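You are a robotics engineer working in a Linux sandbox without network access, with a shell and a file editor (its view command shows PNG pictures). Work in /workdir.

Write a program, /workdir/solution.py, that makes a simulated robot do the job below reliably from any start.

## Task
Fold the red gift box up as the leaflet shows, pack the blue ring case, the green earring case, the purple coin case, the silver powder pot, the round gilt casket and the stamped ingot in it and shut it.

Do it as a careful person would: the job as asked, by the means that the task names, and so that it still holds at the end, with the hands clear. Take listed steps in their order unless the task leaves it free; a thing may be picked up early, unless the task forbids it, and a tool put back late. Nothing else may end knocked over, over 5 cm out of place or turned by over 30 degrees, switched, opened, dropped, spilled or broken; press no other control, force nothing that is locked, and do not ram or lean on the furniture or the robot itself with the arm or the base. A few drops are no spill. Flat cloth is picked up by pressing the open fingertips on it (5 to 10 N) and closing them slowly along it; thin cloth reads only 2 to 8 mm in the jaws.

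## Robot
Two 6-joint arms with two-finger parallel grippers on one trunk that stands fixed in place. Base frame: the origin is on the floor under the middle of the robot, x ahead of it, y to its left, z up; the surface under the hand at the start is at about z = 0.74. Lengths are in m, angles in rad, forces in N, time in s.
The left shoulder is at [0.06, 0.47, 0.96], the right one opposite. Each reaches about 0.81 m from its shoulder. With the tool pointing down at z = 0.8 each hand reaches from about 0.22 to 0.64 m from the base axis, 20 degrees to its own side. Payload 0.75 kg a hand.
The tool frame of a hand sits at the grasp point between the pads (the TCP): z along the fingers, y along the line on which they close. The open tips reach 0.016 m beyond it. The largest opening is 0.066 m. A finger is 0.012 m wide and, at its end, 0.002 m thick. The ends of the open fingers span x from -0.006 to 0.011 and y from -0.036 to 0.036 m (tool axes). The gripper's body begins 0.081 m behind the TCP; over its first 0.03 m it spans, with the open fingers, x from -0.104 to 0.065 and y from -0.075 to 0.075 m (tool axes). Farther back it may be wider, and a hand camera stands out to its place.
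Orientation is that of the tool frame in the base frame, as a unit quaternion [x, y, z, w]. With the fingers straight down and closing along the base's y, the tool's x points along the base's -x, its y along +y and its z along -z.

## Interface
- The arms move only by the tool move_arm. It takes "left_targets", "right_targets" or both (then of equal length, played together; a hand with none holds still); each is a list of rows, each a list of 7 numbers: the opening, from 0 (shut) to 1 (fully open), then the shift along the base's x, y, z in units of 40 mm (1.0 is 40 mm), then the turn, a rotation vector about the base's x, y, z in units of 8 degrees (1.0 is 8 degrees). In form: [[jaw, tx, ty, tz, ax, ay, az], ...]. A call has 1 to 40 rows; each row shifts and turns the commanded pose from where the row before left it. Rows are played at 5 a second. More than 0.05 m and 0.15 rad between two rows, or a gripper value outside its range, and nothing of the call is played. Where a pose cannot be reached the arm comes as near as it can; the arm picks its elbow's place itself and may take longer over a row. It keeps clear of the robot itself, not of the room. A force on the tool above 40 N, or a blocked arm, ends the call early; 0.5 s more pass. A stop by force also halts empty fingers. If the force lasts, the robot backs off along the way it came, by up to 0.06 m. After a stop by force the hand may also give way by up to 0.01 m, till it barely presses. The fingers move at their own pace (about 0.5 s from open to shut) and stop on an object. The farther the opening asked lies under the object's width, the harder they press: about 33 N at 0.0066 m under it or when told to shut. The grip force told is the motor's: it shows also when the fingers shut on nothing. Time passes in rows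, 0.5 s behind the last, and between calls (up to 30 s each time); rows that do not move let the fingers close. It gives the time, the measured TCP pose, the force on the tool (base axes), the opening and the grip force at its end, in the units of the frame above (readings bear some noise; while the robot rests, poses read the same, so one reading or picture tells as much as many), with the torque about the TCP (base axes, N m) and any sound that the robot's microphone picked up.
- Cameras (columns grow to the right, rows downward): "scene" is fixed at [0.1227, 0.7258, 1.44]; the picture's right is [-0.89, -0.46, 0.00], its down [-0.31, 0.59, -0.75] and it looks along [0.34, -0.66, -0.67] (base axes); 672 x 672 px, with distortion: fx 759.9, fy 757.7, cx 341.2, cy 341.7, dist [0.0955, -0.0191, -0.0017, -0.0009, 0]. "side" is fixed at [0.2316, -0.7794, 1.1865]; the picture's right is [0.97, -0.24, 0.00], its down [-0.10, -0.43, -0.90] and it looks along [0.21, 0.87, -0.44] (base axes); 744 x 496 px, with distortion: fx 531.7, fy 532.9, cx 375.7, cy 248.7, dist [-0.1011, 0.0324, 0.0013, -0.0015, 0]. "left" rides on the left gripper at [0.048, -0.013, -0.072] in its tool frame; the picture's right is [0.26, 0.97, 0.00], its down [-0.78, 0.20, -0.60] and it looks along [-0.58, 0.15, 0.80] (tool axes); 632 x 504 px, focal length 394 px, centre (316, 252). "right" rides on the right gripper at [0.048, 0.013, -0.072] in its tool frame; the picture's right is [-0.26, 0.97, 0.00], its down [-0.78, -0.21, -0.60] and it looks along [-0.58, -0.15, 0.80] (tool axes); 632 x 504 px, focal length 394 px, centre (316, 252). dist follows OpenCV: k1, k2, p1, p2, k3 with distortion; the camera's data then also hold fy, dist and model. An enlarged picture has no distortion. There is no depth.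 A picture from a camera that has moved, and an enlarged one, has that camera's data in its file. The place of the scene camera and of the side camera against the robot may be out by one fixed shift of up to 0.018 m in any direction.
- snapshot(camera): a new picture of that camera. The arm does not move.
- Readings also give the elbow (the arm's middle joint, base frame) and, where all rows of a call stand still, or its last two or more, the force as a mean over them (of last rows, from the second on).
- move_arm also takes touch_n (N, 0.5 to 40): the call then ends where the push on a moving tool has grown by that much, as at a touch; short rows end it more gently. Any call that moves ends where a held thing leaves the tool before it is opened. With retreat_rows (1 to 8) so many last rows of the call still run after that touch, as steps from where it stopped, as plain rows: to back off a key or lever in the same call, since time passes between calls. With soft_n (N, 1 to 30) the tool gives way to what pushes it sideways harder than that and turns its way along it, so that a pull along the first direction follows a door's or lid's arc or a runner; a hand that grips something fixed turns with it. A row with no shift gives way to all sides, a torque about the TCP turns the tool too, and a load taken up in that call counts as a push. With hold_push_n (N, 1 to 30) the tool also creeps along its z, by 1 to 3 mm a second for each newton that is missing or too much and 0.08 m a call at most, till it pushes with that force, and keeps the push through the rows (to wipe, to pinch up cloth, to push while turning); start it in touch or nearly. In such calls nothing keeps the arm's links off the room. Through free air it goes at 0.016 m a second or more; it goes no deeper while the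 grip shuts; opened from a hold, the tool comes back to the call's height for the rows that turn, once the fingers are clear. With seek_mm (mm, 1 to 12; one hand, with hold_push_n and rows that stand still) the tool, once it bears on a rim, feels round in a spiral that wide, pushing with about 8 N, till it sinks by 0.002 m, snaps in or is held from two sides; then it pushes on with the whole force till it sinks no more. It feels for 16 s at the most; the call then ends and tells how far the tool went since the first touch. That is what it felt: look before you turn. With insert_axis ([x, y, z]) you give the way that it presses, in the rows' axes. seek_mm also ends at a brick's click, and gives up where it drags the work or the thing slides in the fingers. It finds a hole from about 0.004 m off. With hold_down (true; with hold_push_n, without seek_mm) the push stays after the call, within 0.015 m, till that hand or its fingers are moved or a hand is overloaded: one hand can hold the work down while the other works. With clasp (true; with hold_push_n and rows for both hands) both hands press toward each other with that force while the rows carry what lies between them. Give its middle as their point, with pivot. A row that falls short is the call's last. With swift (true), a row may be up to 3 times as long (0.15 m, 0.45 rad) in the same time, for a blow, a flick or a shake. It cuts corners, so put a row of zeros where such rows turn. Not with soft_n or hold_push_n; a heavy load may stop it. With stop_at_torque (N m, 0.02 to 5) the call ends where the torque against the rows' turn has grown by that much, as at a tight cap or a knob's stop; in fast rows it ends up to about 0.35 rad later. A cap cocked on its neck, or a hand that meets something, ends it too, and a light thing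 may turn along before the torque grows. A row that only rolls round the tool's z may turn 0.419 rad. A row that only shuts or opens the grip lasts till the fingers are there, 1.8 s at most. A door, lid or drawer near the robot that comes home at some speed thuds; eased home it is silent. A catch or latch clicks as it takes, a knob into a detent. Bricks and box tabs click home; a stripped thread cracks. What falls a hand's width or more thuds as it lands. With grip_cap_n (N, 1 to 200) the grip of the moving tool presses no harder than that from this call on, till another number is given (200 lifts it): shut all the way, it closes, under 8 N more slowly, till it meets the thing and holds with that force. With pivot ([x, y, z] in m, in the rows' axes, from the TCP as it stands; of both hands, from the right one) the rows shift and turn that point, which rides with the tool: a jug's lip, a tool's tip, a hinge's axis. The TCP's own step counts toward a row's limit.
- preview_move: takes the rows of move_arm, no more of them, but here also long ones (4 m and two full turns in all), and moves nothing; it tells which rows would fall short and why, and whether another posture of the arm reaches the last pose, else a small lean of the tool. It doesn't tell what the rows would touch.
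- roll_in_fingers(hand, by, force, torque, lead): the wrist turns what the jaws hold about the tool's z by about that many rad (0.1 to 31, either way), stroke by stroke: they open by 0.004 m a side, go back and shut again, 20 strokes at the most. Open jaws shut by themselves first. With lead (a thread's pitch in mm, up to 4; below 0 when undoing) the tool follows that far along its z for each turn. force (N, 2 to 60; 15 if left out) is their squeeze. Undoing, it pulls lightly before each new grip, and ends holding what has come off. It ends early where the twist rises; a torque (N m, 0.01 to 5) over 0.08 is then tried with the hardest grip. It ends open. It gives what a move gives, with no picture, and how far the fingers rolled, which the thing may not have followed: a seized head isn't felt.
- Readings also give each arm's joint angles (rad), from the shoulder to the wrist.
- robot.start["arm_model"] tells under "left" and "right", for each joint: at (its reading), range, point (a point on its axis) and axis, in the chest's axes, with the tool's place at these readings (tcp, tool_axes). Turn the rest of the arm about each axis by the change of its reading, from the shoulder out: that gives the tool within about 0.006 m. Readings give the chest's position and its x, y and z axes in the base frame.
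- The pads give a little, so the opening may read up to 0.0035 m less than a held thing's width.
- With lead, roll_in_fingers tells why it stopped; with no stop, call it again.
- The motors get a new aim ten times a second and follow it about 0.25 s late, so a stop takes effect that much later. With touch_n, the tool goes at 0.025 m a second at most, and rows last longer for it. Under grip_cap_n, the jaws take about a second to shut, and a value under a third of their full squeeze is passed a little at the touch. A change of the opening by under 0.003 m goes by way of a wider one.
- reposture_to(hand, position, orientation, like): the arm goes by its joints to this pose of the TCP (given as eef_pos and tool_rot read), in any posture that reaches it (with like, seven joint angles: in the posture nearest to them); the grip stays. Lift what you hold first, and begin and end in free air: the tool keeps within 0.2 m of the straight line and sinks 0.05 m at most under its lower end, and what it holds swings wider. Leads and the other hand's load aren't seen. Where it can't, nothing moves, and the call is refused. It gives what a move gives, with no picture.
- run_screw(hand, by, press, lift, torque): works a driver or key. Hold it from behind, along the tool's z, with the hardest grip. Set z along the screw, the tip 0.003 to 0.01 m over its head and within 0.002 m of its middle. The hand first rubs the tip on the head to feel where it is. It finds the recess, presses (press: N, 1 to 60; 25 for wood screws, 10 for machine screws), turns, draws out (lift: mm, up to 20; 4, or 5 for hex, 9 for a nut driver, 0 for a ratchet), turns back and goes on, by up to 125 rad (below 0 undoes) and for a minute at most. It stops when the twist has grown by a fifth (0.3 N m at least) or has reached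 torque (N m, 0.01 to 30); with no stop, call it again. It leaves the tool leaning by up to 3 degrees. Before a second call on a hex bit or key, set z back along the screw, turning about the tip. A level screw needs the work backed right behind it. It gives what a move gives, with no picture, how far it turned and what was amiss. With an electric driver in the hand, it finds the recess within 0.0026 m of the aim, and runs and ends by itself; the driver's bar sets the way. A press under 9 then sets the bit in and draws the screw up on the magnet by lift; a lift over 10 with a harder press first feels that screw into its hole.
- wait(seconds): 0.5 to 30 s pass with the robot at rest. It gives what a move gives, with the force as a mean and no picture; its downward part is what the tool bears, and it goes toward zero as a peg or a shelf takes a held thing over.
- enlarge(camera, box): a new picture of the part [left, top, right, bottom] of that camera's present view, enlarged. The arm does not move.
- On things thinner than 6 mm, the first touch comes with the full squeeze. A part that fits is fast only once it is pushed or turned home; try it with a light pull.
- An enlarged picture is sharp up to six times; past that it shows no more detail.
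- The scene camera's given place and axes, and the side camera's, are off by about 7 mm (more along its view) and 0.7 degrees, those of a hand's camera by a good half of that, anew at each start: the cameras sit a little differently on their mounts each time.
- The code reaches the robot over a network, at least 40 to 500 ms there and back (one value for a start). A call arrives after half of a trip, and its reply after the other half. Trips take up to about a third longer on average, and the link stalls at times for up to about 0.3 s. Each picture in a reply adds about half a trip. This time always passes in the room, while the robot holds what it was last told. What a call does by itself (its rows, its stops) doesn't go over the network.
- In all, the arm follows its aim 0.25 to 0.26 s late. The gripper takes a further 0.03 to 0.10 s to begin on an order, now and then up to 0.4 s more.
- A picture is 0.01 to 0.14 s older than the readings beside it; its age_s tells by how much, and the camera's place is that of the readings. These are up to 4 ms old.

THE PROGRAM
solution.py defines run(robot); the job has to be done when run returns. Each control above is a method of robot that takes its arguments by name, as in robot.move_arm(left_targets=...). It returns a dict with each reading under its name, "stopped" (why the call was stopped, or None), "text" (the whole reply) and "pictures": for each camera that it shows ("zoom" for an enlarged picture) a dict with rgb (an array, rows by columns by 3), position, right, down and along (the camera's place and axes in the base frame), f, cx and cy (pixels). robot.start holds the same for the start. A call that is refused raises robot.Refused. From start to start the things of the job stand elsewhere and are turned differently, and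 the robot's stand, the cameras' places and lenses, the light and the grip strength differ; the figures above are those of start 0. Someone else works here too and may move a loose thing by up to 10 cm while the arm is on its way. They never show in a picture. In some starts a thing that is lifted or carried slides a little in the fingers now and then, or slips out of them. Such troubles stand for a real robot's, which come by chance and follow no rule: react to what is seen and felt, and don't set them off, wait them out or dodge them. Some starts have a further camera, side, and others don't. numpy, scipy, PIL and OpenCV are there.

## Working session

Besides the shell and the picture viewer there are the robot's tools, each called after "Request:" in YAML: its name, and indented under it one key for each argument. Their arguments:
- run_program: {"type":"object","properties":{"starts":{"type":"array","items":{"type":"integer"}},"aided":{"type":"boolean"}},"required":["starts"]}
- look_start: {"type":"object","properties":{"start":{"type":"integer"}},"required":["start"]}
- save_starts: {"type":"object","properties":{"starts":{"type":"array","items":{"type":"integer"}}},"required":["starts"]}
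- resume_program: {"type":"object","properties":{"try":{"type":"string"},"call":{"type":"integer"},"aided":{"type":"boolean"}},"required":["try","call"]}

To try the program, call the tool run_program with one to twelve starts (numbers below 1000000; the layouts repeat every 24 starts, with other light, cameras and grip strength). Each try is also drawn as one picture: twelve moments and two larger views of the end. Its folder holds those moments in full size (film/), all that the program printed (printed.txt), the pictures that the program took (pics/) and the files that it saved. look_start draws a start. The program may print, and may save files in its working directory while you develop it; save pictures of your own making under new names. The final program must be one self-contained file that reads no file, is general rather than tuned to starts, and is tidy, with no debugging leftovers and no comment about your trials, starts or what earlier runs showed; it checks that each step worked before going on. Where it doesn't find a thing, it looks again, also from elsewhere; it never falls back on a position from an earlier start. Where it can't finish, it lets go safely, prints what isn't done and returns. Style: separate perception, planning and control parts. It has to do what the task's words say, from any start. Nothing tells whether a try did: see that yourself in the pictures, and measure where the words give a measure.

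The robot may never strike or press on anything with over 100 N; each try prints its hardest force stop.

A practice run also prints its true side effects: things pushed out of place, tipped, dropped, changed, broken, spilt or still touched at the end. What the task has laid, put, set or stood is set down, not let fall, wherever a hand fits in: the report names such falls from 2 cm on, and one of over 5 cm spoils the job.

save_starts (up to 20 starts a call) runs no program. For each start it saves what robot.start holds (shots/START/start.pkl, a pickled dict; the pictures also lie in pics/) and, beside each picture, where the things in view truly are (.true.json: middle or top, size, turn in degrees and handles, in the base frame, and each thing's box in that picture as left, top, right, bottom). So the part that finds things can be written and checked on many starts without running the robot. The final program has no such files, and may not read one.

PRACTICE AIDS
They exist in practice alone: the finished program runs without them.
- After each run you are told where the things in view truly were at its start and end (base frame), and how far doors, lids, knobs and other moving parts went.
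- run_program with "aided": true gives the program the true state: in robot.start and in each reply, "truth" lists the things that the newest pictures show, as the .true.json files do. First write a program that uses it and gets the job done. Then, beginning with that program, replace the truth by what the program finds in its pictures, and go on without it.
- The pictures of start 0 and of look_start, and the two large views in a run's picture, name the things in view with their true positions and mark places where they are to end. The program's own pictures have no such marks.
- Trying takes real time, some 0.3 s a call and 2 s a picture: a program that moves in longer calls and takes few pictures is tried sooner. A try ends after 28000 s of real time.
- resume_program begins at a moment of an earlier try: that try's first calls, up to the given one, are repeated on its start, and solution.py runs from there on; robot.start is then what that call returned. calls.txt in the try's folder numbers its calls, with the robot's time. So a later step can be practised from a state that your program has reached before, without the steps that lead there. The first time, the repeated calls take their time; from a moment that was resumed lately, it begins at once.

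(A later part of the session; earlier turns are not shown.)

```bash
cd /workdir && cat fin/3_planning.py
```

```text
# ======================================================================================================================
# Planning. A pose is (place of the fingertips, tool axes) in the base frame.
# ======================================================================================================================

def outward(hand, place):
    """The level direction from a hand's shoulder to a place."""
    return unit((place - shoulder(hand)) * [1, 1, 0])


def reaches(est, hand, poses, spare=0.014):
    """Whether a hand reaches all these poses with this much to spare, outward and downward."""
    for tips, axes in poses:
        q = est.joints(hand, tips, axes)
        if q is None or q[1] > JOINT_HIGH[1] - 4.4 * spare or est.joints(hand, tips + spare * outward(hand, tips), axes) is None:
            return False
    return True


def pulled_in(est, hand, tips, axes):
    """The pose, drawn toward the shoulder as far as it takes to reach it."""
    for back in np.arange(0, 0.2, 0.005):
        if reaches(est, hand, [(tips - back * outward(hand, tips), axes)]):
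            return tips - back * outward(hand, tips), axes
    return tips, axes


def card_height(est):
    return max(outline[:, 2].max() for outline in panel_outlines(est.angles))


# ---- Places to rest and to look from

BOX_VIEWS = ((45, 75, 0, 0.27), (75, 62, 45, 0.24), (20, 62, -60, 0.24), (45, 88, 60, 0.22))
TABLE_VIEWS = ((0.30, 0.30, -25, 100, 0), (0.42, 0.42, 0, 95, 50), (0.44, 0.22, -30, 92, -55),
               (0.27, 0.40, 0, 105, 0), (0.42, 0.33, -10, 100, 0), (0.42, 0.16, -30, 100, -30),
               (0.33, 0.20, -35, 105, 80), (0.35, 0.48, 5, 100, -70), (0.42, 0.50, 5, 100, 0))


def home_pose(hand):
    return np.array([0.33, 0.36 * SIDE[hand], 0.95]), aim(-20 * SIDE[hand], 80)


def box_view(est, hand, point, azimuth, pitch, roll, distance):
    """The pose from which a hand's camera sees a point from this distance."""
    axes = aim(-azimuth * SIDE[hand], pitch, -roll * SIDE[hand])
    mount_axes, mount_place = est.mount(hand)
    return pulled_in(est, hand, point - axes @ (mount_axes[:, 2] * distance + mount_place - TIP), axes)


def table_view(hand, x, y, azimuth, pitch, roll):
    return np.array([x, y * SIDE[hand], 0.97]), aim(azimuth * SIDE[hand], pitch, roll * SIDE[hand])


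# ---- Where the box is to stand for each piece of work

Station = namedtuple('Station', 'pose slack')


def plan_stations(edge):
    """Near flaps are worked with their edge beyond the table's, the rest where the arms reach them upright."""
    stations = {
        'side-': (edge + 0.118, 0.06, 0.012, 0.03, 4),
        'side+': (0.405, 0.06, 0.012, 0.02, 5),
        'back ears': (0.395, 0.05, 0.012, 0.015, 3.5),
        'front': (0.405, -0.06, 0.012, 0.015, 3.5),
        'wing-': (edge + 0.113, 0.0, 0.008, 0.02, 1.7),
        'lid': (0.41, 0.0, 0.012, 0.02, 3.5),
    }
    return {name: Station(np.array([x, y, 0.0]), np.array([dx, dy, np.radians(yaw)]))
            for name, (x, y, dx, dy, yaw) in stations.items()}


def stands_at(est, station, leeway=1.0):
    return np.all(np.abs(est.box - station.pose) <= station.slack * leeway)


def moved_with(pose, start, end):
    """Where a pose goes when the box goes from one (x, y, yaw) to another."""
    turned = rot_z(end[2] - start[2])
    return np.r_[end[:2], 0] + turned @ (pose[0] - np.r_[start[:2], 0]), turned @ pose[1]


# ---- Grips on the card

Line = namedtuple('Line', 'at out width along')
CREASES = {
    'side+': Line((96.6, 0), (1, 0), 46.4, 40), 'side-': Line((-96.6, 0), (-1, 0), 46.4, 40),
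    'wing+': Line((92, 194), (1, 0), 38.5, 8), 'wing-': Line((-92, 194), (-1, 0), 38.5, 8),
    'flap': Line((0, 244), (0, 1), 38.5, 20), 'inner': Line((0, -119.5), (0, -1), 49.5, 10),
    'front': Line((0, -69), (0, -1), 47, 0),
}


class Grip:
    """Tool poses astride a line on the card, for a tool that leans along that line toward its shoulder.

    The inner fingertip is their pivot. A tilt above 0 brings the outer finger up over the line.
    """

    def __init__(self, est, hand, line, lean):
        self.est, self.hand, self.line, self.lean = est, hand, line, lean
        self.out = est.way(*line.out)
        self.axis = np.cross(self.out, UP)
        middle = est.at(*line.at, THICK)
        self.homeward = self.axis * np.sign(self.axis @ (shoulder(hand) - middle))
        self.origin = middle + self.homeward * line.along / 1000
        upright, aside = heading(lean)
        along, x = -UP * upright - self.homeward * aside, self.homeward * upright - UP * aside
        self.axes = np.stack([x, np.cross(along, x), along], 1)

    def anew(self):
        """The same grip where the box is now known to be."""
        return Grip(self.est, self.hand, self.line, self.lean)

    def pivot(self, inset):
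        return self.origin - self.out * inset / 1000

    def pose(self, inset, gap, tilt, lift=0.0):
        """The inner fingertip stands inset mm inside the line and lift mm over the card."""
        tilted = turn(self.axis * np.radians(tilt))
        middle = tilted @ (self.out * gap / 2 - self.axes[:, 0] * 5 * np.sign(self.lean))
        heel = 1.8 * max(0.0, np.sin(np.radians(tilt)))
        return self.pivot(inset) + (middle + UP * (lift + heel)) / 1000, tilted @ self.axes

    def key(self, y, z, gap, tilt):
        """For a line along X: the inner fingertip is at Y and at this height over the table."""
        return self.pose((self.line.at[1] - y) * self.line.out[1], gap, tilt, z - THICK)

    def astride(self, angle, depth):
        """The fingertips are so far down a flap that stands at this angle."""
        run, rise = heading(angle) * (self.line.width - depth)
        return self.pose(-run, 0, angle - 90, rise - THICK / 2)

    def lookout(self):
        tips, axes = self.pose(55, WIDE, 0, 105)
        return tips + self.homeward * 0.04, axes

    def settle(self, tips, inset, gap, tilt):
        """Takes the place where the fingertips have come to stand as that of this pose."""
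        self.origin = self.origin + np.clip(tips - self.pose(inset, gap, tilt)[0], -0.004, 0.004)


def choose_grip(est, name, poses, hands=tuple(SIDE), least=0):
    """The most upright grip on a crease with which a hand reaches all of poses(grip)."""
    for lean in range(least, 40, 2):
        for hand in hands:
            grip = Grip(est, hand, CREASES[name], lean)
            if reaches(est, hand, poses(grip)):
                return grip
    raise Failed(f'no hand reaches the {name}')


def choose_hold(est, hand, at, least, height=0.0):
    """A grip and a tilt for shut fingertips that hold the card down, leaning out of the other hand's way."""
    for tilt, lean in sorted(((t, l) for t in range(least, 50, 4) for l in range(0, 30, 4)), key=np.linalg.norm):
        grip = Grip(est, hand, Line(at, (0, SIDE[hand]), 0, 0), lean)
        grip.origin = grip.origin + UP * height / 1000
        if reaches(est, hand, [grip.pose(0, 0, -tilt, lift) for lift in (0, 60)]):
            return grip, -tilt
    raise Failed(f'the {hand} hand cannot hold the card down')


def crease_poses(grip):
    return [grip.pose(10, 62, -4), grip.pose(10, 62, 0, 55), grip.pose(14, 38, 50), grip.pose(44, 30, 42),
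            grip.pose(44, WIDE, 0, 55)]


def flap_reach(width, angle):
    """How far beyond its crease (mm) a flap's edge stands."""
    return heading(angle) @ [width, THICK / 2]


def prised(width, rest, inset, level, tilt):
    """For a flap pinched between its edge and the card inside its crease, at the tilt level, and then tilted:
    its angle, the inner fingertip's inset and the gap."""
    rise = np.degrees(np.arctan2(width * np.sin(np.radians(rest)) - THICK / 2, inset + flap_reach(width, rest))) - level
    inside, chord = inset * np.interp(tilt, [15, 45], [1, 0.4]), np.radians(rise + tilt)
    angle = chord + np.arcsin(inside / width * np.sin(chord))
    span = inside * np.cos(chord) + width * np.cos(angle - chord)
    return np.degrees(angle), inside, span * np.cos(np.radians(rise)) - 1


def wrap_gap(width, inset, angle, tilt):
    """The gap at which the outer finger touches a flap at this angle."""
    (run, rise), (upright, aside), along = heading(angle), heading(tilt), np.linspace(0, width, 60)
    x = inset + along * run + THICK / 2 * rise
    z = along * rise - THICK / 2 * (1 + run) - 1.8 * aside
    across, up = x * upright + z * aside, z * upright - x * aside
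    return across[up >= min(0, up.max())].max()


def ear_pose(est, name, angle, flip, lean, back=0.0):
    """The fingers pinch an ear from above; lean is in the ear's plane and back (mm) is along the fingers."""
    sign, end = (1 if name[-1] == '+' else -1), (1 if name.startswith('back') else -1)
    axes, shift = panel_poses({PANELS[name].parent: 87, name: angle})[name]
    tool = rot_z(est.box[2]) @ axes @ rot_z(np.radians(lean)) @ frame([-sign, 0, 0], flip * UP)
    place = axes @ [sign * 122.6, 104 if end > 0 else -108, THICK / 2] + shift * 1000
    return est.at(*place) - tool[:, 2] * back / 1000, tool


def choose_ear_turn(est, hand, name, start, end):
    """Gives pose(angle, back) for turning an ear between these angles within the wrist's range."""
    leans = range(-24, 25, 6)
    ways = [(flip, first, last) for flip in (1, -1) for first in leans for last in leans]
    for flip, first, last in sorted(ways, key=lambda w: abs(w[1] - w[2]) + 0.4 * (abs(w[1]) + abs(w[2]))):
        def pose(angle, back=0.0):
            return ear_pose(est, name, angle, flip, np.interp(angle, [70, 157], [first, last]), back)

        poses = [pose(angle) for angle in np.linspace(start, end, 7)]
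        if reaches(est, hand, poses + [pose(start, 70), pose(90, 70)]):
            postures = np.array([est.joints(hand, *p) for p in poses])
            if np.abs(np.diff(postures, axis=0)).max() < 1 and np.abs(postures[:, 5]).max() < 2.98:
                return pose
    raise Failed(f'the {name} is out of reach')


def choose_drag(est, hand, spot, end):
    """The first and last pose of a fingertip that drags the blank by this spot (mm) to a new pose."""
    start = est.at(*spot, THICK)
    finish = moved_with((start, np.eye(3)), est.box, end)[0]
    x, y, _ = outward(hand, (start + finish) / 2)
    for pitch in range(80, 50, -3):
        axes = aim(np.degrees(np.arctan2(y, x)), pitch)
        if reaches(est, hand, [(place + UP * z, axes) for place in (start, finish) for z in (0, 0.08)]):
            return start, finish, axes
    raise Failed('the blank is out of reach')


# ---- Paths across the box, as keys (Y, height, gap, tilt) for the inner fingertip

def between(keys, stride):
    """Keys filled in so that none is more than about stride mm from the one before."""
    keys, path = np.array(keys, float), []
    for a, b in zip(keys, keys[1:]):
        y, z, gap, tilt = np.abs(b - a)
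        path += list(np.linspace(a, b, int(max(np.hypot(y, z), gap / 1.5, tilt * 1.2) / stride) + 2)[1:])
    return path


def by_outer_finger(y, z, gap, tilt, outside=-1):
    """The key at which the outer fingertip is at this Y and height."""
    run, rise = heading(tilt) * gap
    return y - outside * run, z - rise, gap, tilt


def on_inner_wall(top, inner, down, tilt, spare=0.0):
    """The inner fingertip is so far down the inner wall while the outer finger backs the front wall."""
    strip, wall = heading(top)[::-1], heading(top + inner)[::-1]
    y, z = np.array([-69, 48.5]) + 7 * strip + down * wall + THICK / 2 * np.array([-wall[1], wall[0]])
    return y, z, (y + 70.5) / np.cos(np.radians(tilt)) + spare, tilt


def on_lid(back, lid, along, gap, tilt):
    """The lower fingertip is on the lid's outside, so far from its hinge."""
    wall, cover = heading(back), heading(back + lid)
    y, z = np.array([69, THICK / 2]) + 47 * wall + along * cover + THICK / 2 * np.array([cover[1], -cover[0]])
    return by_outer_finger(y, z, gap, tilt, 1)


PLOUGH = [by_outer_finger(y, z, 30, -42) for y, z in (
    (-182, 34), (-180, 6), (-154, 6), (-149, 26), (-139, 47), (-120, 69), (-96, 82), (-70, 87), (-64, 87))]
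PLOUGH_BACK = [PLOUGH[-1]] + [by_outer_finger(y, z, 30, -42) for y, z in ((-100, 85), (-135, 80), (-178, 78))]
TIGHT_ENTRY = [(-156, 98, 30, -42), (-140, 44, 0, -42), (-122, 42, 0, -42), (-104, 49, 0, -42), (-86, 60, 20, -42),
               on_inner_wall(0, 20, 10, -40, 25)]
TIGHT_ROLL = [TIGHT_ENTRY[-1], on_inner_wall(40, 22, 11, -36, 12), on_inner_wall(75, 25, 12, -24, 4),
              on_inner_wall(95, 40, 13, -10), on_inner_wall(92, 58, 17, -4)]
LOOSE_ENTRY = [by_outer_finger(y, z, WIDE, tilt) for y, z, tilt in (
    (-150, 75, -50), (-130, 24, -52), (-104, 22, -54), (-92, 31, -54), (-80, 38, -54), (-71, 41, -52))]
LOOSE_ROLL = [LOOSE_ENTRY[-1], on_inner_wall(55, 15, 30, -48), on_inner_wall(70, 30, 24, -36),
              on_inner_wall(85, 42, 21, -20), on_inner_wall(90, 60, 21, -6)]
ROLL_END = [on_inner_wall(86, 72, 27, -1), on_inner_wall(82, 80, 36, 0)]
LID_ENTRY = [by_outer_finger(y, z, WIDE, -52, 1) for y, z in ((275, 90), (262, 7), (225, 7))]
LID_UP = [LID_ENTRY[-1], on_lid(14, 2, 98, WIDE, -52), on_lid(28, 9, 94, WIDE, -52), on_lid(44, 19, 92, WIDE, -52),
          on_lid(62, 30, 93, 60, -52), on_lid(77, 42, 97, 50, -50), on_lid(88, 54, 102, 46, -48)]
LID_DOWN = [LID_UP[-1], on_lid(90, 63, 104, 36, -46), on_lid(90, 72, 105, 14, -43), on_lid(90, 80, 106, 0, -40)]
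LID_HOME = [LID_DOWN[-1], on_lid(90, 86, 108, 0, -38), on_lid(90, 90.5, 110, 0, -36)]


def lid_lift_pose(grip, flap, angle, top, back=0.0):
    """The fingers pinch the flap while lid and back wall rise as one to this angle, of top at the most."""
    tilt = flap - 90 + angle * (top - 12) / top
    y, z = np.array([69, THICK / 2]) + 175 * heading(angle) + (20 + back) * heading(tilt + 90)
    return grip.key(y, z, 0, tilt)


# ---- Moving the things

SLOTS = {'blue ring case': (50, 26), 'green earring case': (0, 33), 'purple coin case': (50, -23),
         'silver powder pot': (-50, 26), 'round gilt casket': (-50, -23), 'stamped ingot': (0, -20)}
GRIP_HEIGHT, HOVER = 0.006, 0.052


class Hold(namedtuple('Hold', 'place closing lean span gap')):
    """How the fingers stand round a thing on its floor: they close along this heading, on this span, and lean about it."""

    def pose(self, lift=0.0):
        along = np.r_[heading(self.closing), 0]
        return self.place + UP * (GRIP_HEIGHT + lift), frame(turn(along * np.radians(self.lean)) @ -UP, along)


Transfer = namedtuple('Transfer', 'hand pick put')


def in_box_frame(est, points):
    return (np.asarray(points)[..., :2] - est.box[:2]) @ rot_z(est.box[2])[:2, :2] * 1000


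def floor_under(est, at):
    """The height of what a thing lies on: the table, or card that lies flat on it."""
    point = tuple(in_box_frame(est, at) / 1000)
    flat = [outline for outline in panel_outlines(est.angles) if outline[:, 2].max() < 0.008]
    on_card = any(cv2.pointPolygonTest(outline[:, :2].astype(np.float32), point, False) > 0 for outline in flat)
    return TABLE + on_card * THICK / 1000


def obstacles(est, table, name):
    """Points on the standing card and on the other things."""
    card = place_marks(panel_poses(est.angles), slice(None))[0]
    points = [card[card[:, 2] > 0.012] @ rot_z(est.box[2]).T + est.at(0, 0)]
    for other in table.items.values():
        if other.name != name:
            corners = other.at + footprint(ITEMS[other.name], other.yaw)
            rim = np.linspace(corners, np.roll(corners, 1, 0), 6).reshape(-1, 2)
            points.append(np.c_[rim, np.full(len(rim), TABLE + ITEMS[other.name].height / 1000)])
    return np.vstack(points)


def fouls(hold, points):
    """Whether any of the points lies in or between the fingers, or in the gripper's body."""
    tips, axes = hold.pose()
    x, y, back = ((points - tips) @ axes * [1000, 1000, -1000]).T
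    fingers = (back > -2) & (np.abs(x) < 7 + 0.36 * back) & (np.abs(y) < hold.gap / 2 + 2 + 0.42 * back)
    return np.any(fingers | (back > 90) & (x > -112) & (x < 68) & (np.abs(y) < 80))


class Mover:
    """Plans how one thing is picked up and set down, clear of everything else."""

    def __init__(self, est, table, item, wrists):
        self.est, self.table, self.item, self.wrists = est, table, item, wrists
        self.kind = ITEMS[item.name]
        self.points, self.clutter = obstacles(est, table, item.name), table.clutter()

    def cost(self, hand, hold, wrist):
        """How awkward a hold is for a hand whose wrist comes from this angle; infinite if it cannot be had."""
        poses = [hold.pose(lift) for lift in (0, 0.065)]
        if not reaches(self.est, hand, poses, 0.005) or fouls(hold, self.points):
            return np.inf
        roll = self.est.joints(hand, *poses[0])[5]
        body = poses[0][0] + (np.linspace(BODY, BODY[[2, 3, 6, 7, 0, 1, 4, 5]], 5).reshape(-1, 3) - TIP) @ poses[0][1].T
        if abs(roll) > 2.9 or body[:, 2].min() < TABLE + 0.015:
            return np.inf
        crowding = self.clutter[self.table.cells(body)].mean()
        tightness = (WIDE - hold.gap) / 4 + (hold.span - self.kind.width) / 2 + 12 * (not reaches(self.est, hand, poses[:1]))
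        return 2 * abs(roll) + 2 * abs(roll - wrist) + 150 * crowding + tightness

    def picks(self, hand, lean, longest):
        kind, place = self.kind, np.r_[self.item.at, floor_under(self.est, self.item.at)]
        spans = {angle: kind.length if angle % 180 == 0 else kind.width for angle in range(0, 360, 15 if kind.round else 90)}
        holds = [Hold(place, np.degrees(self.item.yaw) + angle, lean, span, gap)
                 for angle, span in spans.items() if span <= longest for gap in (WIDE, span + 12)]
        return [(self.cost(hand, hold, self.wrists[hand]), hold) for hold in holds]

    def plan(self, targets, closings, most_lean, longest):
        """The cheapest transfer to the first of the targets that can be had, or None."""
        picks = {(hand, lean): min(self.picks(hand, lean, longest), key=lambda option: option[0])
                 for hand in SIDE for lean in range(-most_lean, most_lean + 1, 4)}
        for target in targets:
            options = []
            for (hand, lean), (cost, pick) in picks.items():
                for closing in closings if np.isfinite(cost) else ():
                    put = Hold(target, closing, lean, pick.span, pick.span + 8)
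                    options.append((cost + abs(lean) + self.cost(hand, put, 0), Transfer(hand, pick, put)))
            cost, transfer = min(options, key=lambda option: option[0], default=(np.inf, None))
            if np.isfinite(cost):
                return transfer
        return None

    def into_box(self):
        closing = np.degrees(self.est.box[2])
        return self.plan([self.est.at(*SLOTS[self.item.name], THICK)], (closing, closing + 180), 16, self.kind.width)

    def aside(self, margin):
        """To the nearest bare spot that is within easy reach and this far from the work (a map of distances)."""
        grid, size = self.table.GRID, radius(self.kind)
        free = (margin > size + 0.03) & (self.table.room() > size + 0.02)
        for other in self.table.items.values():
            free &= np.linalg.norm(grid[..., :2] - other.at, axis=-1) > 0.08
        hand = 'left' if self.item.at[1] > self.est.box[1] else 'right'
        span = np.linalg.norm((grid - shoulder(hand))[..., :2], axis=-1)
        free &= (span > 0.28) & (span < 0.55) & ((grid[..., 1] - self.est.box[1]) * SIDE[hand] > 0)
        spots = grid[::2, ::2][free[::2, ::2]]
        spots = spots[np.argsort(np.linalg.norm(spots[:, :2] - self.item.at, axis=1))[:40]]
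        return self.plan(spots, range(0, 360, 30), 52, self.kind.length)


def work_margin(table, route):
    """For each cell of the table's grid: its distance from what card and fingers sweep along this route."""
    outlines = [outline[:, :2] for outline in panel_outlines({})]
    fingers = np.array(rectangle(-35, 35, -225, -160)) / 1000
    swept = [outline @ rot_z(pose[2])[:2, :2].T + pose[:2] for a, b in zip(route, route[1:])
             for pose in np.linspace(a, b, 8) for outline in outlines]
    swept += [fingers + pose[:2] for pose in route[1:]]
    mask = filled(table.votes.shape, [((outline - table.GRID[0, 0, :2]) / table.CELL)[:, ::-1] for outline in swept])
    return cv2.distanceTransform((mask == 0).astype(np.uint8), cv2.DIST_L2, 5) * table.CELL
```

```bash
cd /workdir && cat fin/4_control.py
```

```text
# ======================================================================================================================
# Control
# ======================================================================================================================

Step = namedtuple('Step', 'gap place axes')
NO_PUSH = np.zeros(3)


class Hand:
    """Turns fingertip poses into steps for one arm, allowing for sag, joint friction and the push that is asked for.

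    The methods that give steps go on from where the steps before them have left the goal.
    """
    LOWEST = np.maximum(JOINT_LOW + 0.01, [-np.inf, -np.inf, ELBOW_KINK + 0.1, -np.inf, -np.inf, -np.inf])

    def __init__(self, name, est, reply):
        self.name, self.est = name, est
        self.read(reply)
        self.goal, self.command, self.gap = self.q, self.reading, WIDE
        self.sense = np.zeros(6)  # the way in which each joint last moved
        self.bias = np.zeros(6)  # the learnt miss of each joint
        self.strain = np.zeros(6)  # how far the work is felt to push each joint back
        self.load = np.zeros(6)  # the wrench that is asked for, about the base's origin
        self.slack = False  # a stop has taken its push away
        self.bias_in_step = None  # the bias from before a stop put the command out of step

    def read(self, reply):
        place, quaternion, joints, torque, opening = (
            np.array(reply[f'{self.name}_{key}']) for key in ('eef_pos', 'tool_rot', 'joint angles', 'wrist_torque', 'opening'))
        self.reading = place, Rotation.from_quat(quaternion).as_matrix()
        finer, joints = inverse(self.name, *self.reading), np.delete(joints, 2)
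        self.q = joints if finer is None or np.abs(finer - joints).max() > 0.05 else finer
        self.torque, self.opening = torque, float(opening) * 1000

    def pose(self):
        return self.est.tips(self.name, self.q)

    def aimed(self):
        return self.est.tips(self.name, self.goal)

    def posture(self, tips, axes):
        q = self.est.joints(self.name, tips, axes)
        if q is None:
            raise Failed(f'the {self.name} hand cannot reach {np.round(tips, 3)}')
        return q

    def play(self, postures, gap=None, push=None, at=None):
        """Steps through these postures. By the last one the hand is to push so (N), at the fingertips or at a point."""
        gaps = np.broadcast_to(self.gap if gap is None else gap, len(postures))
        last = self.load
        if push is not None:
            last = np.r_[push, np.cross(self.est.tips(self.name, postures[-1])[0] if at is None else at, push)]
        steps = []
        for q, opening, load in zip(postures, gaps, np.linspace(self.load, last, len(postures) + 1)[1:]):
            self.sense = np.clip(self.sense + (q - self.goal) / 0.0005, -1, 1)
            self.goal = q
            wrench = np.r_[load[:3], load[3:] - np.cross(self.est.tool(self.name, q)[0], load[:3])]
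            give = DEADBAND * self.sense - sag(self.name, q) + jacobian(self.name, q).T @ wrench / STIFFNESS
            told = np.clip(q + give + self.strain - self.bias, self.LOWEST, JOINT_HIGH - 0.006)
            steps.append(Step(float(opening), *forward(self.name, told)))
        self.gap, self.load = steps[-1].gap, last
        return steps

    def stay(self, rows, **how):
        return self.play([self.goal] * rows, **how)

    def path(self, poses, **how):
        return self.play([self.posture(*pose) for pose in poses], **how)

    def line(self, tips, axes=None, speed=0.1, rows=None, **how):
        start, turned = self.aimed()
        swing = np.zeros(3) if axes is None else rotvec(axes @ turned.T)
        rows = rows or int(max(np.linalg.norm(tips - start) / (0.2 * speed), np.linalg.norm(swing) / 0.12)) + 1
        return self.path([(start + (tips - start) * u, turn(swing * u) @ turned) for u in np.arange(1, rows + 1) / rows], **how)

    def shift(self, offset, **how):
        return self.line(self.aimed()[0] + offset, **how)

    def glide(self, tips, axes, **how):
        """A straight way for the fingertips on which the tool turns as the joints would turn it."""
        (start, _), last = self.aimed(), self.posture(tips, axes)
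        swing = np.abs(last - self.goal)
        rows = int(max(np.linalg.norm(tips - start) / 0.032, (swing[0] + swing[3] + swing[5]) / 0.2, swing.max() / 0.11)) + 1
        postures = []
        for place, q in zip(np.linspace(start, tips, rows + 1)[1:], np.linspace(self.goal, last, rows + 1)[1:]):
            straight = self.est.joints(self.name, place, self.est.tips(self.name, q)[1])
            postures.append(q if straight is None else straight)
        return self.play(postures, **how)

    def travel(self, tips, axes, gap=None):
        """Steps to a pose by way of a height at which the fingers clear the card."""
        def raised(place, turned):
            height = TABLE + max(0.075, card_height(self.est) + 0.035)
            if place[2] >= height:
                return place, turned
            return pulled_in(self.est, self.name, np.r_[place[:2], height], turned)

        return self.line(*raised(*self.aimed())) + self.glide(*raised(tips, axes), gap=gap) + self.line(tips, axes)

    def feel(self, before, most):
        """Works out from the lag how hard the work pushes back (most N at the most), for the next steps to allow for."""
        lag, moved = self.goal - self.q + DEADBAND * self.sense + self.strain, self.q - before
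        ran = np.abs(moved) > 0.002
        self.strain = np.where(ran, lag - DEADBAND * np.sign(moved), np.clip(self.strain, lag - DEADBAND, lag + DEADBAND))
        self.sense = np.where(ran, np.sign(moved), (lag - self.strain) / DEADBAND)
        force = np.linalg.solve(jacobian(self.name, self.q)[:3, :3].T, (STIFFNESS * self.strain)[:3])
        self.strain = np.r_[self.strain[:3] * most / max(most, np.linalg.norm(force)), np.clip(self.strain[3:], -0.05, 0.05)]
        self.goal = self.q

    def relax(self):
        """Goes on from where the arm is, with no allowance for a push back."""
        self.goal, self.strain = self.q, np.zeros(6)


class Arms:
    """Plays steps on the robot and takes its pictures."""

    def __init__(self, robot, est):
        self.robot, self.est = robot, est
        self.hands = {name: Hand(name, est, robot.start) for name in SIDE}
        self.left, self.right = self.hands.values()
        self.clicks = 0

    def read(self, reply):
        self.clicks += 'click' in reply['text']
        for hand in self.hands.values():
            hand.read(reply)
        return reply

    def wait(self, seconds):
        self.read(self.robot.wait(seconds=seconds))

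    @staticmethod
    def rows(steps):
        """The rows of move_arm for each hand, and for each row the number of the step that it leads to."""
        rows, owners, reached = {hand: [] for hand in steps}, [], {hand: hand.command for hand in steps}
        for k in range(max(map(len, steps.values()))):
            now = {hand: own[min(k, len(own) - 1)] for hand, own in steps.items()}
            moves = {hand: (step.place - reached[hand][0], rotvec(step.axes @ reached[hand][1].T)) for hand, step in now.items()}
            parts = int(max(max(np.linalg.norm(s) / 0.049, np.linalg.norm(t) / 0.148) for s, t in moves.values())) + 1
            owners += [k] * parts
            for hand, (shift, swing) in moves.items():
                row = np.r_[np.clip(now[hand].gap / WIDE, 0, 1), shift / parts / 0.04, swing / parts / np.radians(8)]
                rows[hand] += [row.tolist()] * parts
                reached[hand] = now[hand][1:]
        return rows, owners

    def move(self, steps, learn=False, **options):
        """Plays each hand's steps, together, and tells whether they ran to their end.

        With learn, the end is in free air, so that what an arm then misses is its own error.
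        """
        moving = list(steps)
        while True:
            steps = {**{hand: hand.stay(1) for hand in self.hands.values() if hand.slack}, **steps}
            rows, owners = self.rows(steps)
            count = len(owners) if len(owners) <= 40 else owners.index(owners[40])
            reply = self.read(self.robot.move_arm(**{f'{hand.name}_targets': own[:count] for hand, own in rows.items()}, **options))
            if reply['stopped']:
                for hand in self.hands.values():
                    hand.command, hand.slack = hand.reading, hand not in moving
                    hand.bias_in_step = hand.bias if hand.bias_in_step is None else hand.bias_in_step
                row = re.search(r'row (\d+)', reply['text'])
                if 'held thing' not in reply['stopped'] or not row:
                    for hand in moving:
                        hand.relax()
                        hand.load = np.zeros(6)
                    return False
                going_on = owners[min(int(row.group(1)), count) - 1]
            else:
                for hand, own in steps.items():
                    hand.command, hand.slack = own[min(owners[count - 1], len(own) - 1)][1:], False
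                if count == len(owners):
                    break
                going_on = owners[count]
            steps = {hand: own[min(going_on, len(own) - 1):] for hand, own in steps.items()}
        for hand in moving if learn else ():
            hand.bias = hand.bias + 0.7 * np.clip(hand.q - hand.goal, -0.03, 0.03)
        return True

    def go(self, steps, **options):
        """A move through free air, which nothing may stop."""
        if not self.move(steps, learn=True, **options):
            raise Failed('an arm has met something on its way')

    def follow(self, hand, poses, gaps, most, chunk=2, exact=False):
        """Leads the fingertips along poses in short calls, making up for their lag under a load of up to most N."""
        gaps = np.broadcast_to(gaps, len(poses))
        for first in [*range(0, len(poses), chunk)] + [len(poses) - 1] * 3 * exact:
            before = hand.q
            if not self.move({hand: hand.path(poses[first:first + chunk], gap=gaps[first:first + chunk])}):
                return False
            hand.feel(before, most)
            if first + chunk >= len(poses) and np.linalg.norm(hand.pose()[0] - poses[-1][0]) < 0.0012:
                break
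        return True

    def repose(self, hand, pose):
        """Sends an arm to a pose by its joints, which also puts its command in step again."""
        q, before = hand.posture(*pose), hand.q
        place, axes = forward(hand.name, q)
        reply = self.read(self.robot.reposture_to(hand=hand.name, position=place.tolist(), like=np.insert(q, 2, 0).tolist(),
                                                  orientation=Rotation.from_matrix(axes).as_quat().tolist()))
        if reply['stopped']:
            raise Failed(f'the {hand.name} arm has met something on its way')
        hand.goal, hand.command, hand.sense, hand.load, hand.slack = q, (place, axes), np.sign(q - before), np.zeros(6), False
        if hand.bias_in_step is not None:
            hand.bias, hand.bias_in_step = hand.bias_in_step, None

    def park(self, *hands):
        away = [hand for hand in hands or self.hands.values() if np.linalg.norm(hand.aimed()[0] - home_pose(hand.name)[0]) > 0.03]
        if away:
            self.go({hand: hand.travel(*home_pose(hand.name), gap=WIDE) for hand in away})
        for hand in hands or self.hands.values():
            if hand.bias_in_step is not None:
                self.repose(hand, home_pose(hand.name))

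    def picture(self, hand):
        est, other = self.est, self.left if hand is self.right else self.right
        view = View(self.robot.snapshot(camera=hand.name)['pictures'][hand.name])
        est.see_fingers(hand.name, view, hand.opening)
        if hand.name in est.fingers_seen:
            view.mask_robot(est.mount(hand.name), hand.opening, est.camera(hand.name, hand.q), arm_balls(other.name, other.q))
        return view

    def sight(self, hand):
        return TableView(self.picture(hand), self.est.camera(hand.name, hand.q))


# ---- Keeping track of the box

def recognise(est, hand, view, options=None):
    """Fits the box to a picture, searching ever more widely."""
    if est.see_box(hand.name, hand.q, view, options):
        return True
    est.disturb(0.008, 3)
    return est.see_box(hand.name, hand.q, view, options)


def locate(arms, hand, options=None, point=(0, 20, 0), here=True):
    """Looks at the box from where the hand is, and then from other places until a picture bears the estimate out."""
    est = arms.est
    if here and recognise(est, hand, arms.picture(hand), options):
        return
    last = est.box
    for place in BOX_VIEWS:
        arms.go({hand: hand.travel(*box_view(est, hand.name, est.at(*point), *place), gap=WIDE)})
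        view = arms.picture(hand)
        if recognise(est, hand, view, options):
            return
        shots = [(view, est.camera(hand.name, hand.q))]
        est.disturb(0.004, 2, find_box(shots, est.angles, last, 0.13, last[2] + np.radians(np.arange(-42, 43, 3))))
        if est.see_box(hand.name, hand.q, view, options):
            return
        est.disturb(0, 0, last)
    raise Failed('the box cannot be made out')


def any_angle(hinge):
    return [{hinge: angle} for angle in range(0, 127, 7)]


def hold_down(arms, hand, at, tilt, force, height=0.0, lean=NO_PUSH):
    """Presses the card down with the shut fingertips, and leaves them pressing."""
    grip, tilt = choose_hold(arms.est, hand.name, at, tilt, height)
    arms.go({hand: hand.travel(*grip.pose(0, 0, tilt, 8), gap=0)}, grip_cap_n=30)
    landed = arms.move({hand: hand.line(*grip.pose(0, 0, tilt), rows=2, push=-UP * 7)})
    grip.settle(hand.pose()[0], 0, 0, tilt)
    if not (landed and arms.move({hand: hand.line(*grip.pose(0, 0, tilt), rows=1, push=lean - UP * force)})):
        raise Failed('the card cannot be held down')


def let_go(arms, *hands):
    for hand in hands:
        hand.relax()
    arms.move({hand: hand.shift(UP * 0.003, rows=1, push=NO_PUSH) + hand.shift(UP * 0.05) for hand in hands})


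def slide(arms, to):
    """Drags the flat blank to a new pose under one fingertip of each hand."""
    est, spots = arms.est, {arms.left: (0, 180), arms.right: (0, -92)}
    drags = {hand: choose_drag(est, hand.name, spot, to) for hand, spot in spots.items()}
    arms.go({hand: hand.travel(start + UP * 0.008, axes, gap=0) for hand, (start, _, axes) in drags.items()}, grip_cap_n=30)
    if arms.move({hand: hand.line(start, rows=2, push=-UP * 8) for hand, (start, _, _) in drags.items()}):
        landed, steps = {hand: hand.pose()[0] for hand in spots}, {}
        rows = int(max(np.linalg.norm(end - start) for start, end, _ in drags.values()) / 0.009) + 3
        for hand, (start, end, axes) in drags.items():
            way = [(landed[hand] + moved_with((start, axes), est.box, pose)[0] - start, axes)
                   for pose in np.linspace(est.box, to, rows + 1)[1:]]
            steps[hand] = hand.path(way[:2], push=unit(end - start) * 3 - UP * 10) + hand.path(way[2:] + way[-1:])
< truncated lines 293-379 >
...nd.line(*grip.pose(inset, gap, level), rows=1, push=-UP * 19, at=grip.pivot(inset - 6))
    steps += hand.line(*grip.pose(inset, inset + edge, level), rows=3, gap=0) + hand.stay(1)
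    if landed and arms.move({hand: steps}, grip_cap_n=13) and hand.opening > edge - 8:
        tilts = np.linspace(level, 50, 10)[1:]
        angles, insets, gaps = prised(width, rest, inset, level, tilts)
        insets = insets + np.interp(tilts, [level, 5, 40], [0, 2, 6])
        poses = [grip.pose(*key) for key in zip(insets, gaps, tilts)]
        steps = hand.path(poses[:2], gap=gaps[:2] - 12, push=-UP * 19 - grip.out * 4, at=grip.pivot(-14))
        arms.move({hand: steps + hand.path(poses[2:], gap=gaps[2:] - 12)})
        reached, inset = angles[-1], insets[-1]
    leave(arms, grip, inset)
    return reached


def wrap(arms, grip, rest, goal):
    """Closes the outer finger over a raised flap and lays it toward the inner one. Gives the angle reached."""
    hand, width = arms.hands[grip.hand], grip.line.width
    edge = flap_reach(width, rest)
    inset = min(width + 1, 61 - edge)
    angles = np.linspace(rest, min(goal, 146) if inset < width - 12 else goal, 22)[1:]
    tilts = np.interp(angles, [rest, rest + 10, min(rest + 58, 122), 135, 180], [3, 15, 42, 42, 18])
    gaps = np.array([wrap_gap(width, inset, angle, tilt) for angle, tilt in zip(angles, tilts)])
    arms.go({hand: hand.travel(*grip.pose(inset, WIDE, 0, 7), gap=WIDE)}, grip_cap_n=30)
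    if land(arms, grip, inset, WIDE, 0):
        poses, told = [grip.pose(inset, gap, tilt) for gap, tilt in zip(gaps, tilts)], gaps - np.linspace(1, 2, len(gaps))
        steps = hand.line(*grip.pose(inset, WIDE, 0), rows=1, push=-UP * 21, at=grip.pivot(inset - 6))
        steps += hand.line(*grip.pose(inset, inset + edge, 2), rows=1, gap=inset + edge + 3)
        steps += hand.path(poses[:13], gap=told[:13], push=-UP * 23, at=grip.pivot(inset - 10))
        steps += hand.path(poses[13:], gap=told[13:], push=-UP * 26, at=grip.pivot(inset - gaps[-1] / 2))
        if arms.move({hand: steps}):
            arms.wait(4)  # the crease sets
            back = [(tips + UP * 0.003, axes) for tips, axes in poses[:5:-2]]
            arms.move({hand: hand.path(back[:1], push=NO_PUSH) + hand.path(back[1:], gap=gaps[:5:-2][1:])})
    leave(arms, grip, inset)
    return angles[-1]


def rest_of(est, name):
    return est.angles[name] + (est.angles['top'] if name == 'inner' else 0)


def crease(arms, name, station, enough, goal=0):
    """Works a flap until it rests at enough degrees or more; to stand upright, it is laid over as far as goal."""
    est, hand, trim = arms.est, None, 0.0
    for _ in range(12):
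        rest = rest_of(est, name)
        if rest >= enough:
            break
        leeway = 1.0 if hand is None else 1.3 if rest < 33 else 2.5
        if hand is None or not stands_at(est, station, leeway):
            bring(arms, station)
            grip = choose_grip(est, name, crease_poses, least=4)
            hand = arms.hands[grip.hand]
            arms.go({hand: hand.travel(*grip.lookout(), gap=WIDE)})
            locate(arms, hand)
        grip = choose_grip(est, name, crease_poses, [hand.name], grip.lean)
        reached = prise(arms, grip, rest, trim) if rest < 33 else wrap(arms, grip, rest, goal)
        guess = max(rest, rest_after(reached))
        est.disturb(0.007, 2.5)
        if name == 'inner':
            est.expect('top', guess / 6, 2)
        est.expect(name, guess, 30)
        for ear in carried_by([name])[1:] if guess > 75 else ():
            est.expect(ear, -6, 5)
        arms.go({hand: hand.travel(*grip.lookout(), gap=WIDE)})
        locate(arms, hand, any_angle(name), (*grip.line.at, 0))
        trim = max(trim - 0.4, -1.2)
        if reached == goal and rest_of(est, name) > enough - 6:
            goal, enough = goal + 2, enough - 1
    arms.park()
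    if rest_of(est, name) < enough - 3:
        raise Failed(f'the {name} does not stay up')


def fold_ear(arms, hand, name):
    """Pinches an ear and turns it so far in that it springs back to a right angle."""
    est, bend = arms.est, 157
    for _ in range(4):
        rest = est.angles[name]
        if 84 <= rest <= 99:
            return
        end = 80 if rest > 99 else bend
        pose = choose_ear_turn(est, hand.name, name, rest, end)
        arms.go({hand: hand.travel(*pulled_in(est, hand.name, *pose(rest, 75)), gap=WIDE)}, grip_cap_n=12)
        locate(arms, hand)
        rest = est.angles[name]
        arms.go({hand: hand.travel(*pose(rest, 35))})
        if arms.move({hand: hand.line(*pose(rest), gap=40) + hand.stay(4, gap=0)}) and hand.opening < 6:
            if arms.move({hand: hand.path([pose(angle) for angle in np.linspace(rest, end, int(abs(end - rest) / 8) + 2)[1:]])}):
                arms.wait(3)  # the crease sets
                arms.move({hand: hand.path([pose(angle) for angle in np.linspace(end, 88, 9)[1:]])})
            bend = min(bend + 4, 165)
        arms.move({hand: hand.stay(2, gap=26) + hand.shift(UP * 0.035)})
        arms.go({hand: hand.travel(*pulled_in(est, hand.name, *pose(88, 85)), gap=WIDE) + hand.stay(1)})
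        est.disturb(0.004, 1.5)
        est.expect(name, 88, 30)
        est.expect(PANELS[name].parent, est.angles[PANELS[name].parent], 4)
        locate(arms, hand, [{name: angle} for angle in range(-21, 127, 7)])
    if not 80 <= est.angles[name] <= 104:
        raise Failed(f'the {name} does not stay in')


# ---- The front wall

def sweep(hand, grip, keys, stride):
    path = between(keys, stride)
    return hand.path([grip.key(*key) for key in path], gap=[key[2] for key in path])


def trace(arms, grip, keys, stride, most, shut=False, **how):
    path = between(keys, stride)
    gaps = 0 if shut else [key[2] for key in path]
    return arms.follow(arms.hands[grip.hand], [grip.key(*key) for key in path], gaps, most, **how)


def plough_front(arms, grip):
    """Slides a finger under the inner wall and lifts it, and the front wall with it."""
    hand = arms.right
    arms.go({hand: hand.travel(*grip.key(*PLOUGH[0]), gap=PLOUGH[0][2])}, grip_cap_n=40)
    if not all(arms.move({hand: sweep(hand, grip, keys, 7)}) for keys in (PLOUGH[:3], PLOUGH[2:5], PLOUGH[4:])):
        arms.move({hand: hand.shift(arms.est.way(0, -0.04, 0.02))})
        return False
    return arms.move({hand: sweep(hand, grip, PLOUGH_BACK, 14)})


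def squeeze_front(arms, grip):
    """Squeezes the inner wall against the front wall until its tabs are over their slots."""
    hand, (y, z, gap, _) = arms.right, ROLL_END[-1]
    hand.relax()
    arms.move({hand: hand.line(*grip.key(y - gap + 8, z, 9, 0), rows=3, gap=0) + hand.stay(4)}, grip_cap_n=33)
    for tilt in (8, -6):
        if hand.opening > 10.5:
            trace(arms, grip, [(y - gap + 8, z, 9, 0), (y - gap + 7, z - 3, 9, tilt)], 4, 15, shut=True)


def roll_inner_wall(arms, grip, entry, roll):
    """Stands the front wall up and rolls the inner wall over the ears, down to its slots."""
    hand = arms.right
    arms.go({hand: hand.travel(*grip.key(*entry[0]), gap=entry[0][2]) + sweep(hand, grip, entry[:2], 14)}, grip_cap_n=40)
    if trace(arms, grip, entry[1:], 7, 20) and trace(arms, grip, roll + ROLL_END, 4, 20):
        squeeze_front(arms, grip)
    hand.relax()
    arms.move({hand: hand.stay(1, push=NO_PUSH) + hand.shift(arms.est.way(0, 0.004), gap=max(34, hand.opening)) + hand.stay(1)
               + hand.shift(UP * 0.085, gap=WIDE)}, grip_cap_n=30)


def look_at_front(arms):
    est, bends = arms.est, ((3, 20), (25, 30), (45, 45), (58, 65))
    est.disturb(0.004, 1.5)
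    for hinge in ('front', 'top', 'inner'):
        est.expect(hinge, 60, 40)
    options = [{'front': front, 'top': top, 'inner': inner} for front in (0, 18, 36, 50, 65) for top, inner in bends]
    locate(arms, arms.right, options + [{'front': 90, 'top': 82, 'inner': 96}], (0, -70, 20), here=False)


def front_is_fast(est):
    return est.angles['front'] > 82 and est.angles['top'] + est.angles['inner'] > 150


def fold_front(arms, station):
    est, hand = arms.est, arms.right
    for _ in range(4):
        low = est.angles['front'] < 22
        if low:
            crease(arms, 'inner', station, 14)
        bring(arms, station, 2)
        locate(arms, arms.left, here=False)
        hold_down(arms, arms.left, (10, 52), 44, 20, lean=est.way(0, -2))
        entry, roll = (TIGHT_ENTRY, TIGHT_ROLL) if rest_of(est, 'inner') < 60 else (LOOSE_ENTRY, LOOSE_ROLL)
        grip = choose_grip(est, 'front', lambda g: [g.key(*key) for key in PLOUGH + entry + roll + ROLL_END], ['right'])
        arms.go({hand: hand.travel(*grip.key(-170, 110, WIDE, -30), gap=WIDE)})
        locate(arms, hand)
        if not low or plough_front(arms, grip.anew()):
            roll_inner_wall(arms, grip.anew(), entry, roll)
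        let_go(arms, arms.left)
        est.expect('front', 90, 40)
        arms.park()
        look_at_front(arms)
        if front_is_fast(est):
            return
    raise Failed('the tabs of the inner wall do not take')


def seat_tabs(arms):
    """Presses on the top of the front wall, to push the tabs right down into their slots."""
    hand = arms.right
    hold_down(arms, hand, (0, -63), 28, 12, 48.5)
    for force in (20, 27):
        arms.move({hand: hand.stay(2, push=-UP * force) + hand.stay(3)})
    let_go(arms, hand)
    look_at_front(arms)
    arms.park()
    if not front_is_fast(arms.est):
        raise Failed('the inner wall has come loose')


# ---- The lid

def lift_lid(arms):
    """Lifts the lid by its flap so far that it stays off the table and a finger fits under it."""
    est, hand, top = arms.est, arms.left, 55
    flap = est.angles['flap']
    grip = choose_grip(est, 'flap', lambda g: [lid_lift_pose(g, flap, angle, top, back)
                                               for angle, back in ((0, 0), (0, 70), (top, 0), (20, 60))], ['left'])
    arms.go({hand: hand.travel(*grip.lookout(), gap=WIDE)}, grip_cap_n=10)
    locate(arms, hand)
    grip = grip.anew()

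    def arc(start, end, rows):
        return hand.path([lid_lift_pose(grip, flap, angle, top) for angle in np.linspace(start, end, rows + 1)[1:]])

    arms.go({hand: hand.travel(*lid_lift_pose(grip, flap, 0, top, 35), gap=30)})
    if arms.move({hand: hand.line(*lid_lift_pose(grip, flap, 0, top)) + hand.stay(4, gap=0)}):
        arms.move({hand: arc(0, top, 11) + arc(top, 19, 5)})
    arms.move({hand: hand.stay(2, gap=40) + hand.shift(-hand.aimed()[1][:, 2] * 0.06, gap=WIDE)}, grip_cap_n=30)
    est.expect('back', 17, 8)
    est.expect('lid', 5, 5)


def push_lid_over(arms):
    """Pushes the lid up and over. The flap slides down the finger that holds the front wall, into the box."""
    est, left, right = arms.est, arms.left, arms.right
    grip = choose_grip(est, 'flap', lambda g: [g.key(*key) for key in LID_ENTRY + LID_UP + LID_DOWN + LID_HOME], ['left'])
    arms.go({left: left.travel(*grip.key(*LID_ENTRY[0]), gap=WIDE) + sweep(left, grip, LID_ENTRY[:2], 14)})
    tucked = (arms.move({left: sweep(left, grip, LID_ENTRY[1:], 7)}) and trace(arms, grip, LID_UP, 8, 10, chunk=3)
              and trace(arms, grip, LID_DOWN, 5, 12))
    right.relax()
    arms.move({right: right.shift(est.way(0, -0.002, 0.003), rows=2, push=NO_PUSH) + right.shift(est.way(0, -0.028, 0.009))
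               + right.shift(est.way(0, -0.03, 0.04))})
    if tucked and trace(arms, grip, LID_HOME, 4, 15, exact=True):
        left.relax()
        arms.move({left: left.stay(2, push=-UP * 15) + left.stay(15)})
    left.relax()
    arms.move({left: left.stay(2, push=NO_PUSH) + left.shift(est.way(0, 0.002, 0.015), speed=0.03)})
    arms.move({left: left.shift(est.way(0, 0.03, 0.04), speed=0.05) + left.shift(est.way(0, 0.06, 0.07))})


def look_at_lid(arms):
    est = arms.est
    est.disturb(0.005, 2)
    est.expect('back', 75, 40)
    est.expect('lid', 45, 40)
    options = [{'back': back, 'lid': lid} for back in (0, 20, 40, 55, 70, 90) for lid in (0, 20, 40, 55, 70, 80, 90)]
    locate(arms, arms.right, options, (0, 0, 50), here=False)


def lid_is_shut(est):
    return est.angles['back'] > 84 and est.angles['back'] + est.angles['lid'] > 175


# ---- Moving the things

def wrists(arms):
    return {name: hand.goal[5] for name, hand in arms.hands.items()}


def approach(arms, table, name, choose):
    """Brings a hand over a thing and takes a close look. Gives the transfer that choose(mover) plans, or None."""
    hand = None
    for _ in range(5):
        item = table.items[name]
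        transfer = choose(Mover(arms.est, table, item, wrists(arms)))
        if transfer is None:
            return None
        if hand is arms.hands[transfer.hand]:
            (tips, axes), (wanted, turned) = hand.aimed(), transfer.pick.pose(HOVER)
            if np.linalg.norm(tips - wanted) < 0.015 and np.linalg.norm(rotvec(axes @ turned.T)) < 0.3:
                return transfer
        hand = arms.hands[transfer.hand]
        arms.park(arms.left if hand is arms.right else arms.right)
        arms.go({hand: hand.travel(*transfer.pick.pose(HOVER), gap=WIDE)}, grip_cap_n=25)
        table.items[name] = arms.sight(hand).find(name, item.at, (0.06, 0.06), transfer.pick.place[2])
        if table.items[name] is None:
            break
    del table.items[name]
    return None


def shift_thing(arms, table, name, transfer, height):
    """Picks a thing up, carries it at this height and sets it down. Tells whether it has got there in the fingers."""
    hand, pick, put = arms.hands[transfer.hand], transfer.pick, transfer.put

    def holds():
        return pick.span - 7 < hand.opening < pick.span + 4

    del table.items[name]
    arms.go({hand: hand.line(*pick.pose(0.032), gap=pick.gap)})
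    arrived = arms.move({hand: hand.line(*pick.pose(), speed=0.07) + hand.stay(5, gap=0)}) and holds()
    if arrived:
        arms.move({hand: hand.line(*pick.pose(height), speed=0.08)})
        arrived = holds() and arms.move({hand: hand.glide(*put.pose(height)) + hand.stay(1)}, learn=True) and holds()
        if arrived:
            arms.move({hand: hand.line(*put.pose(0.02), speed=0.07) + hand.line(*put.pose(), speed=0.04, push=-UP * 3)})
            arrived = holds() and hand.pose()[0][2] < put.pose(0.012)[0][2]
        if not arrived and hand.opening > 8:
            arms.move({hand: hand.shift(UP * (pick.pose(height)[0][2] - hand.aimed()[0][2]), push=NO_PUSH)
                       + hand.glide(*pick.pose(height))})
            arms.move({hand: hand.line(*pick.pose(), speed=0.04, push=-UP * 3)})
    hand.relax()
    arms.move({hand: hand.stay(3, gap=min(WIDE, max(hand.opening, pick.span) + 8), push=NO_PUSH)
               + hand.shift(-hand.aimed()[1][:, 2] * 0.06)})
    if arrived:
        yaw = np.radians(put.closing + (90 if put.span == ITEMS[name].width else 0))
        table.items[name] = Sighting(name, put.place[:2], yaw, 1.0)
    return arrived
```

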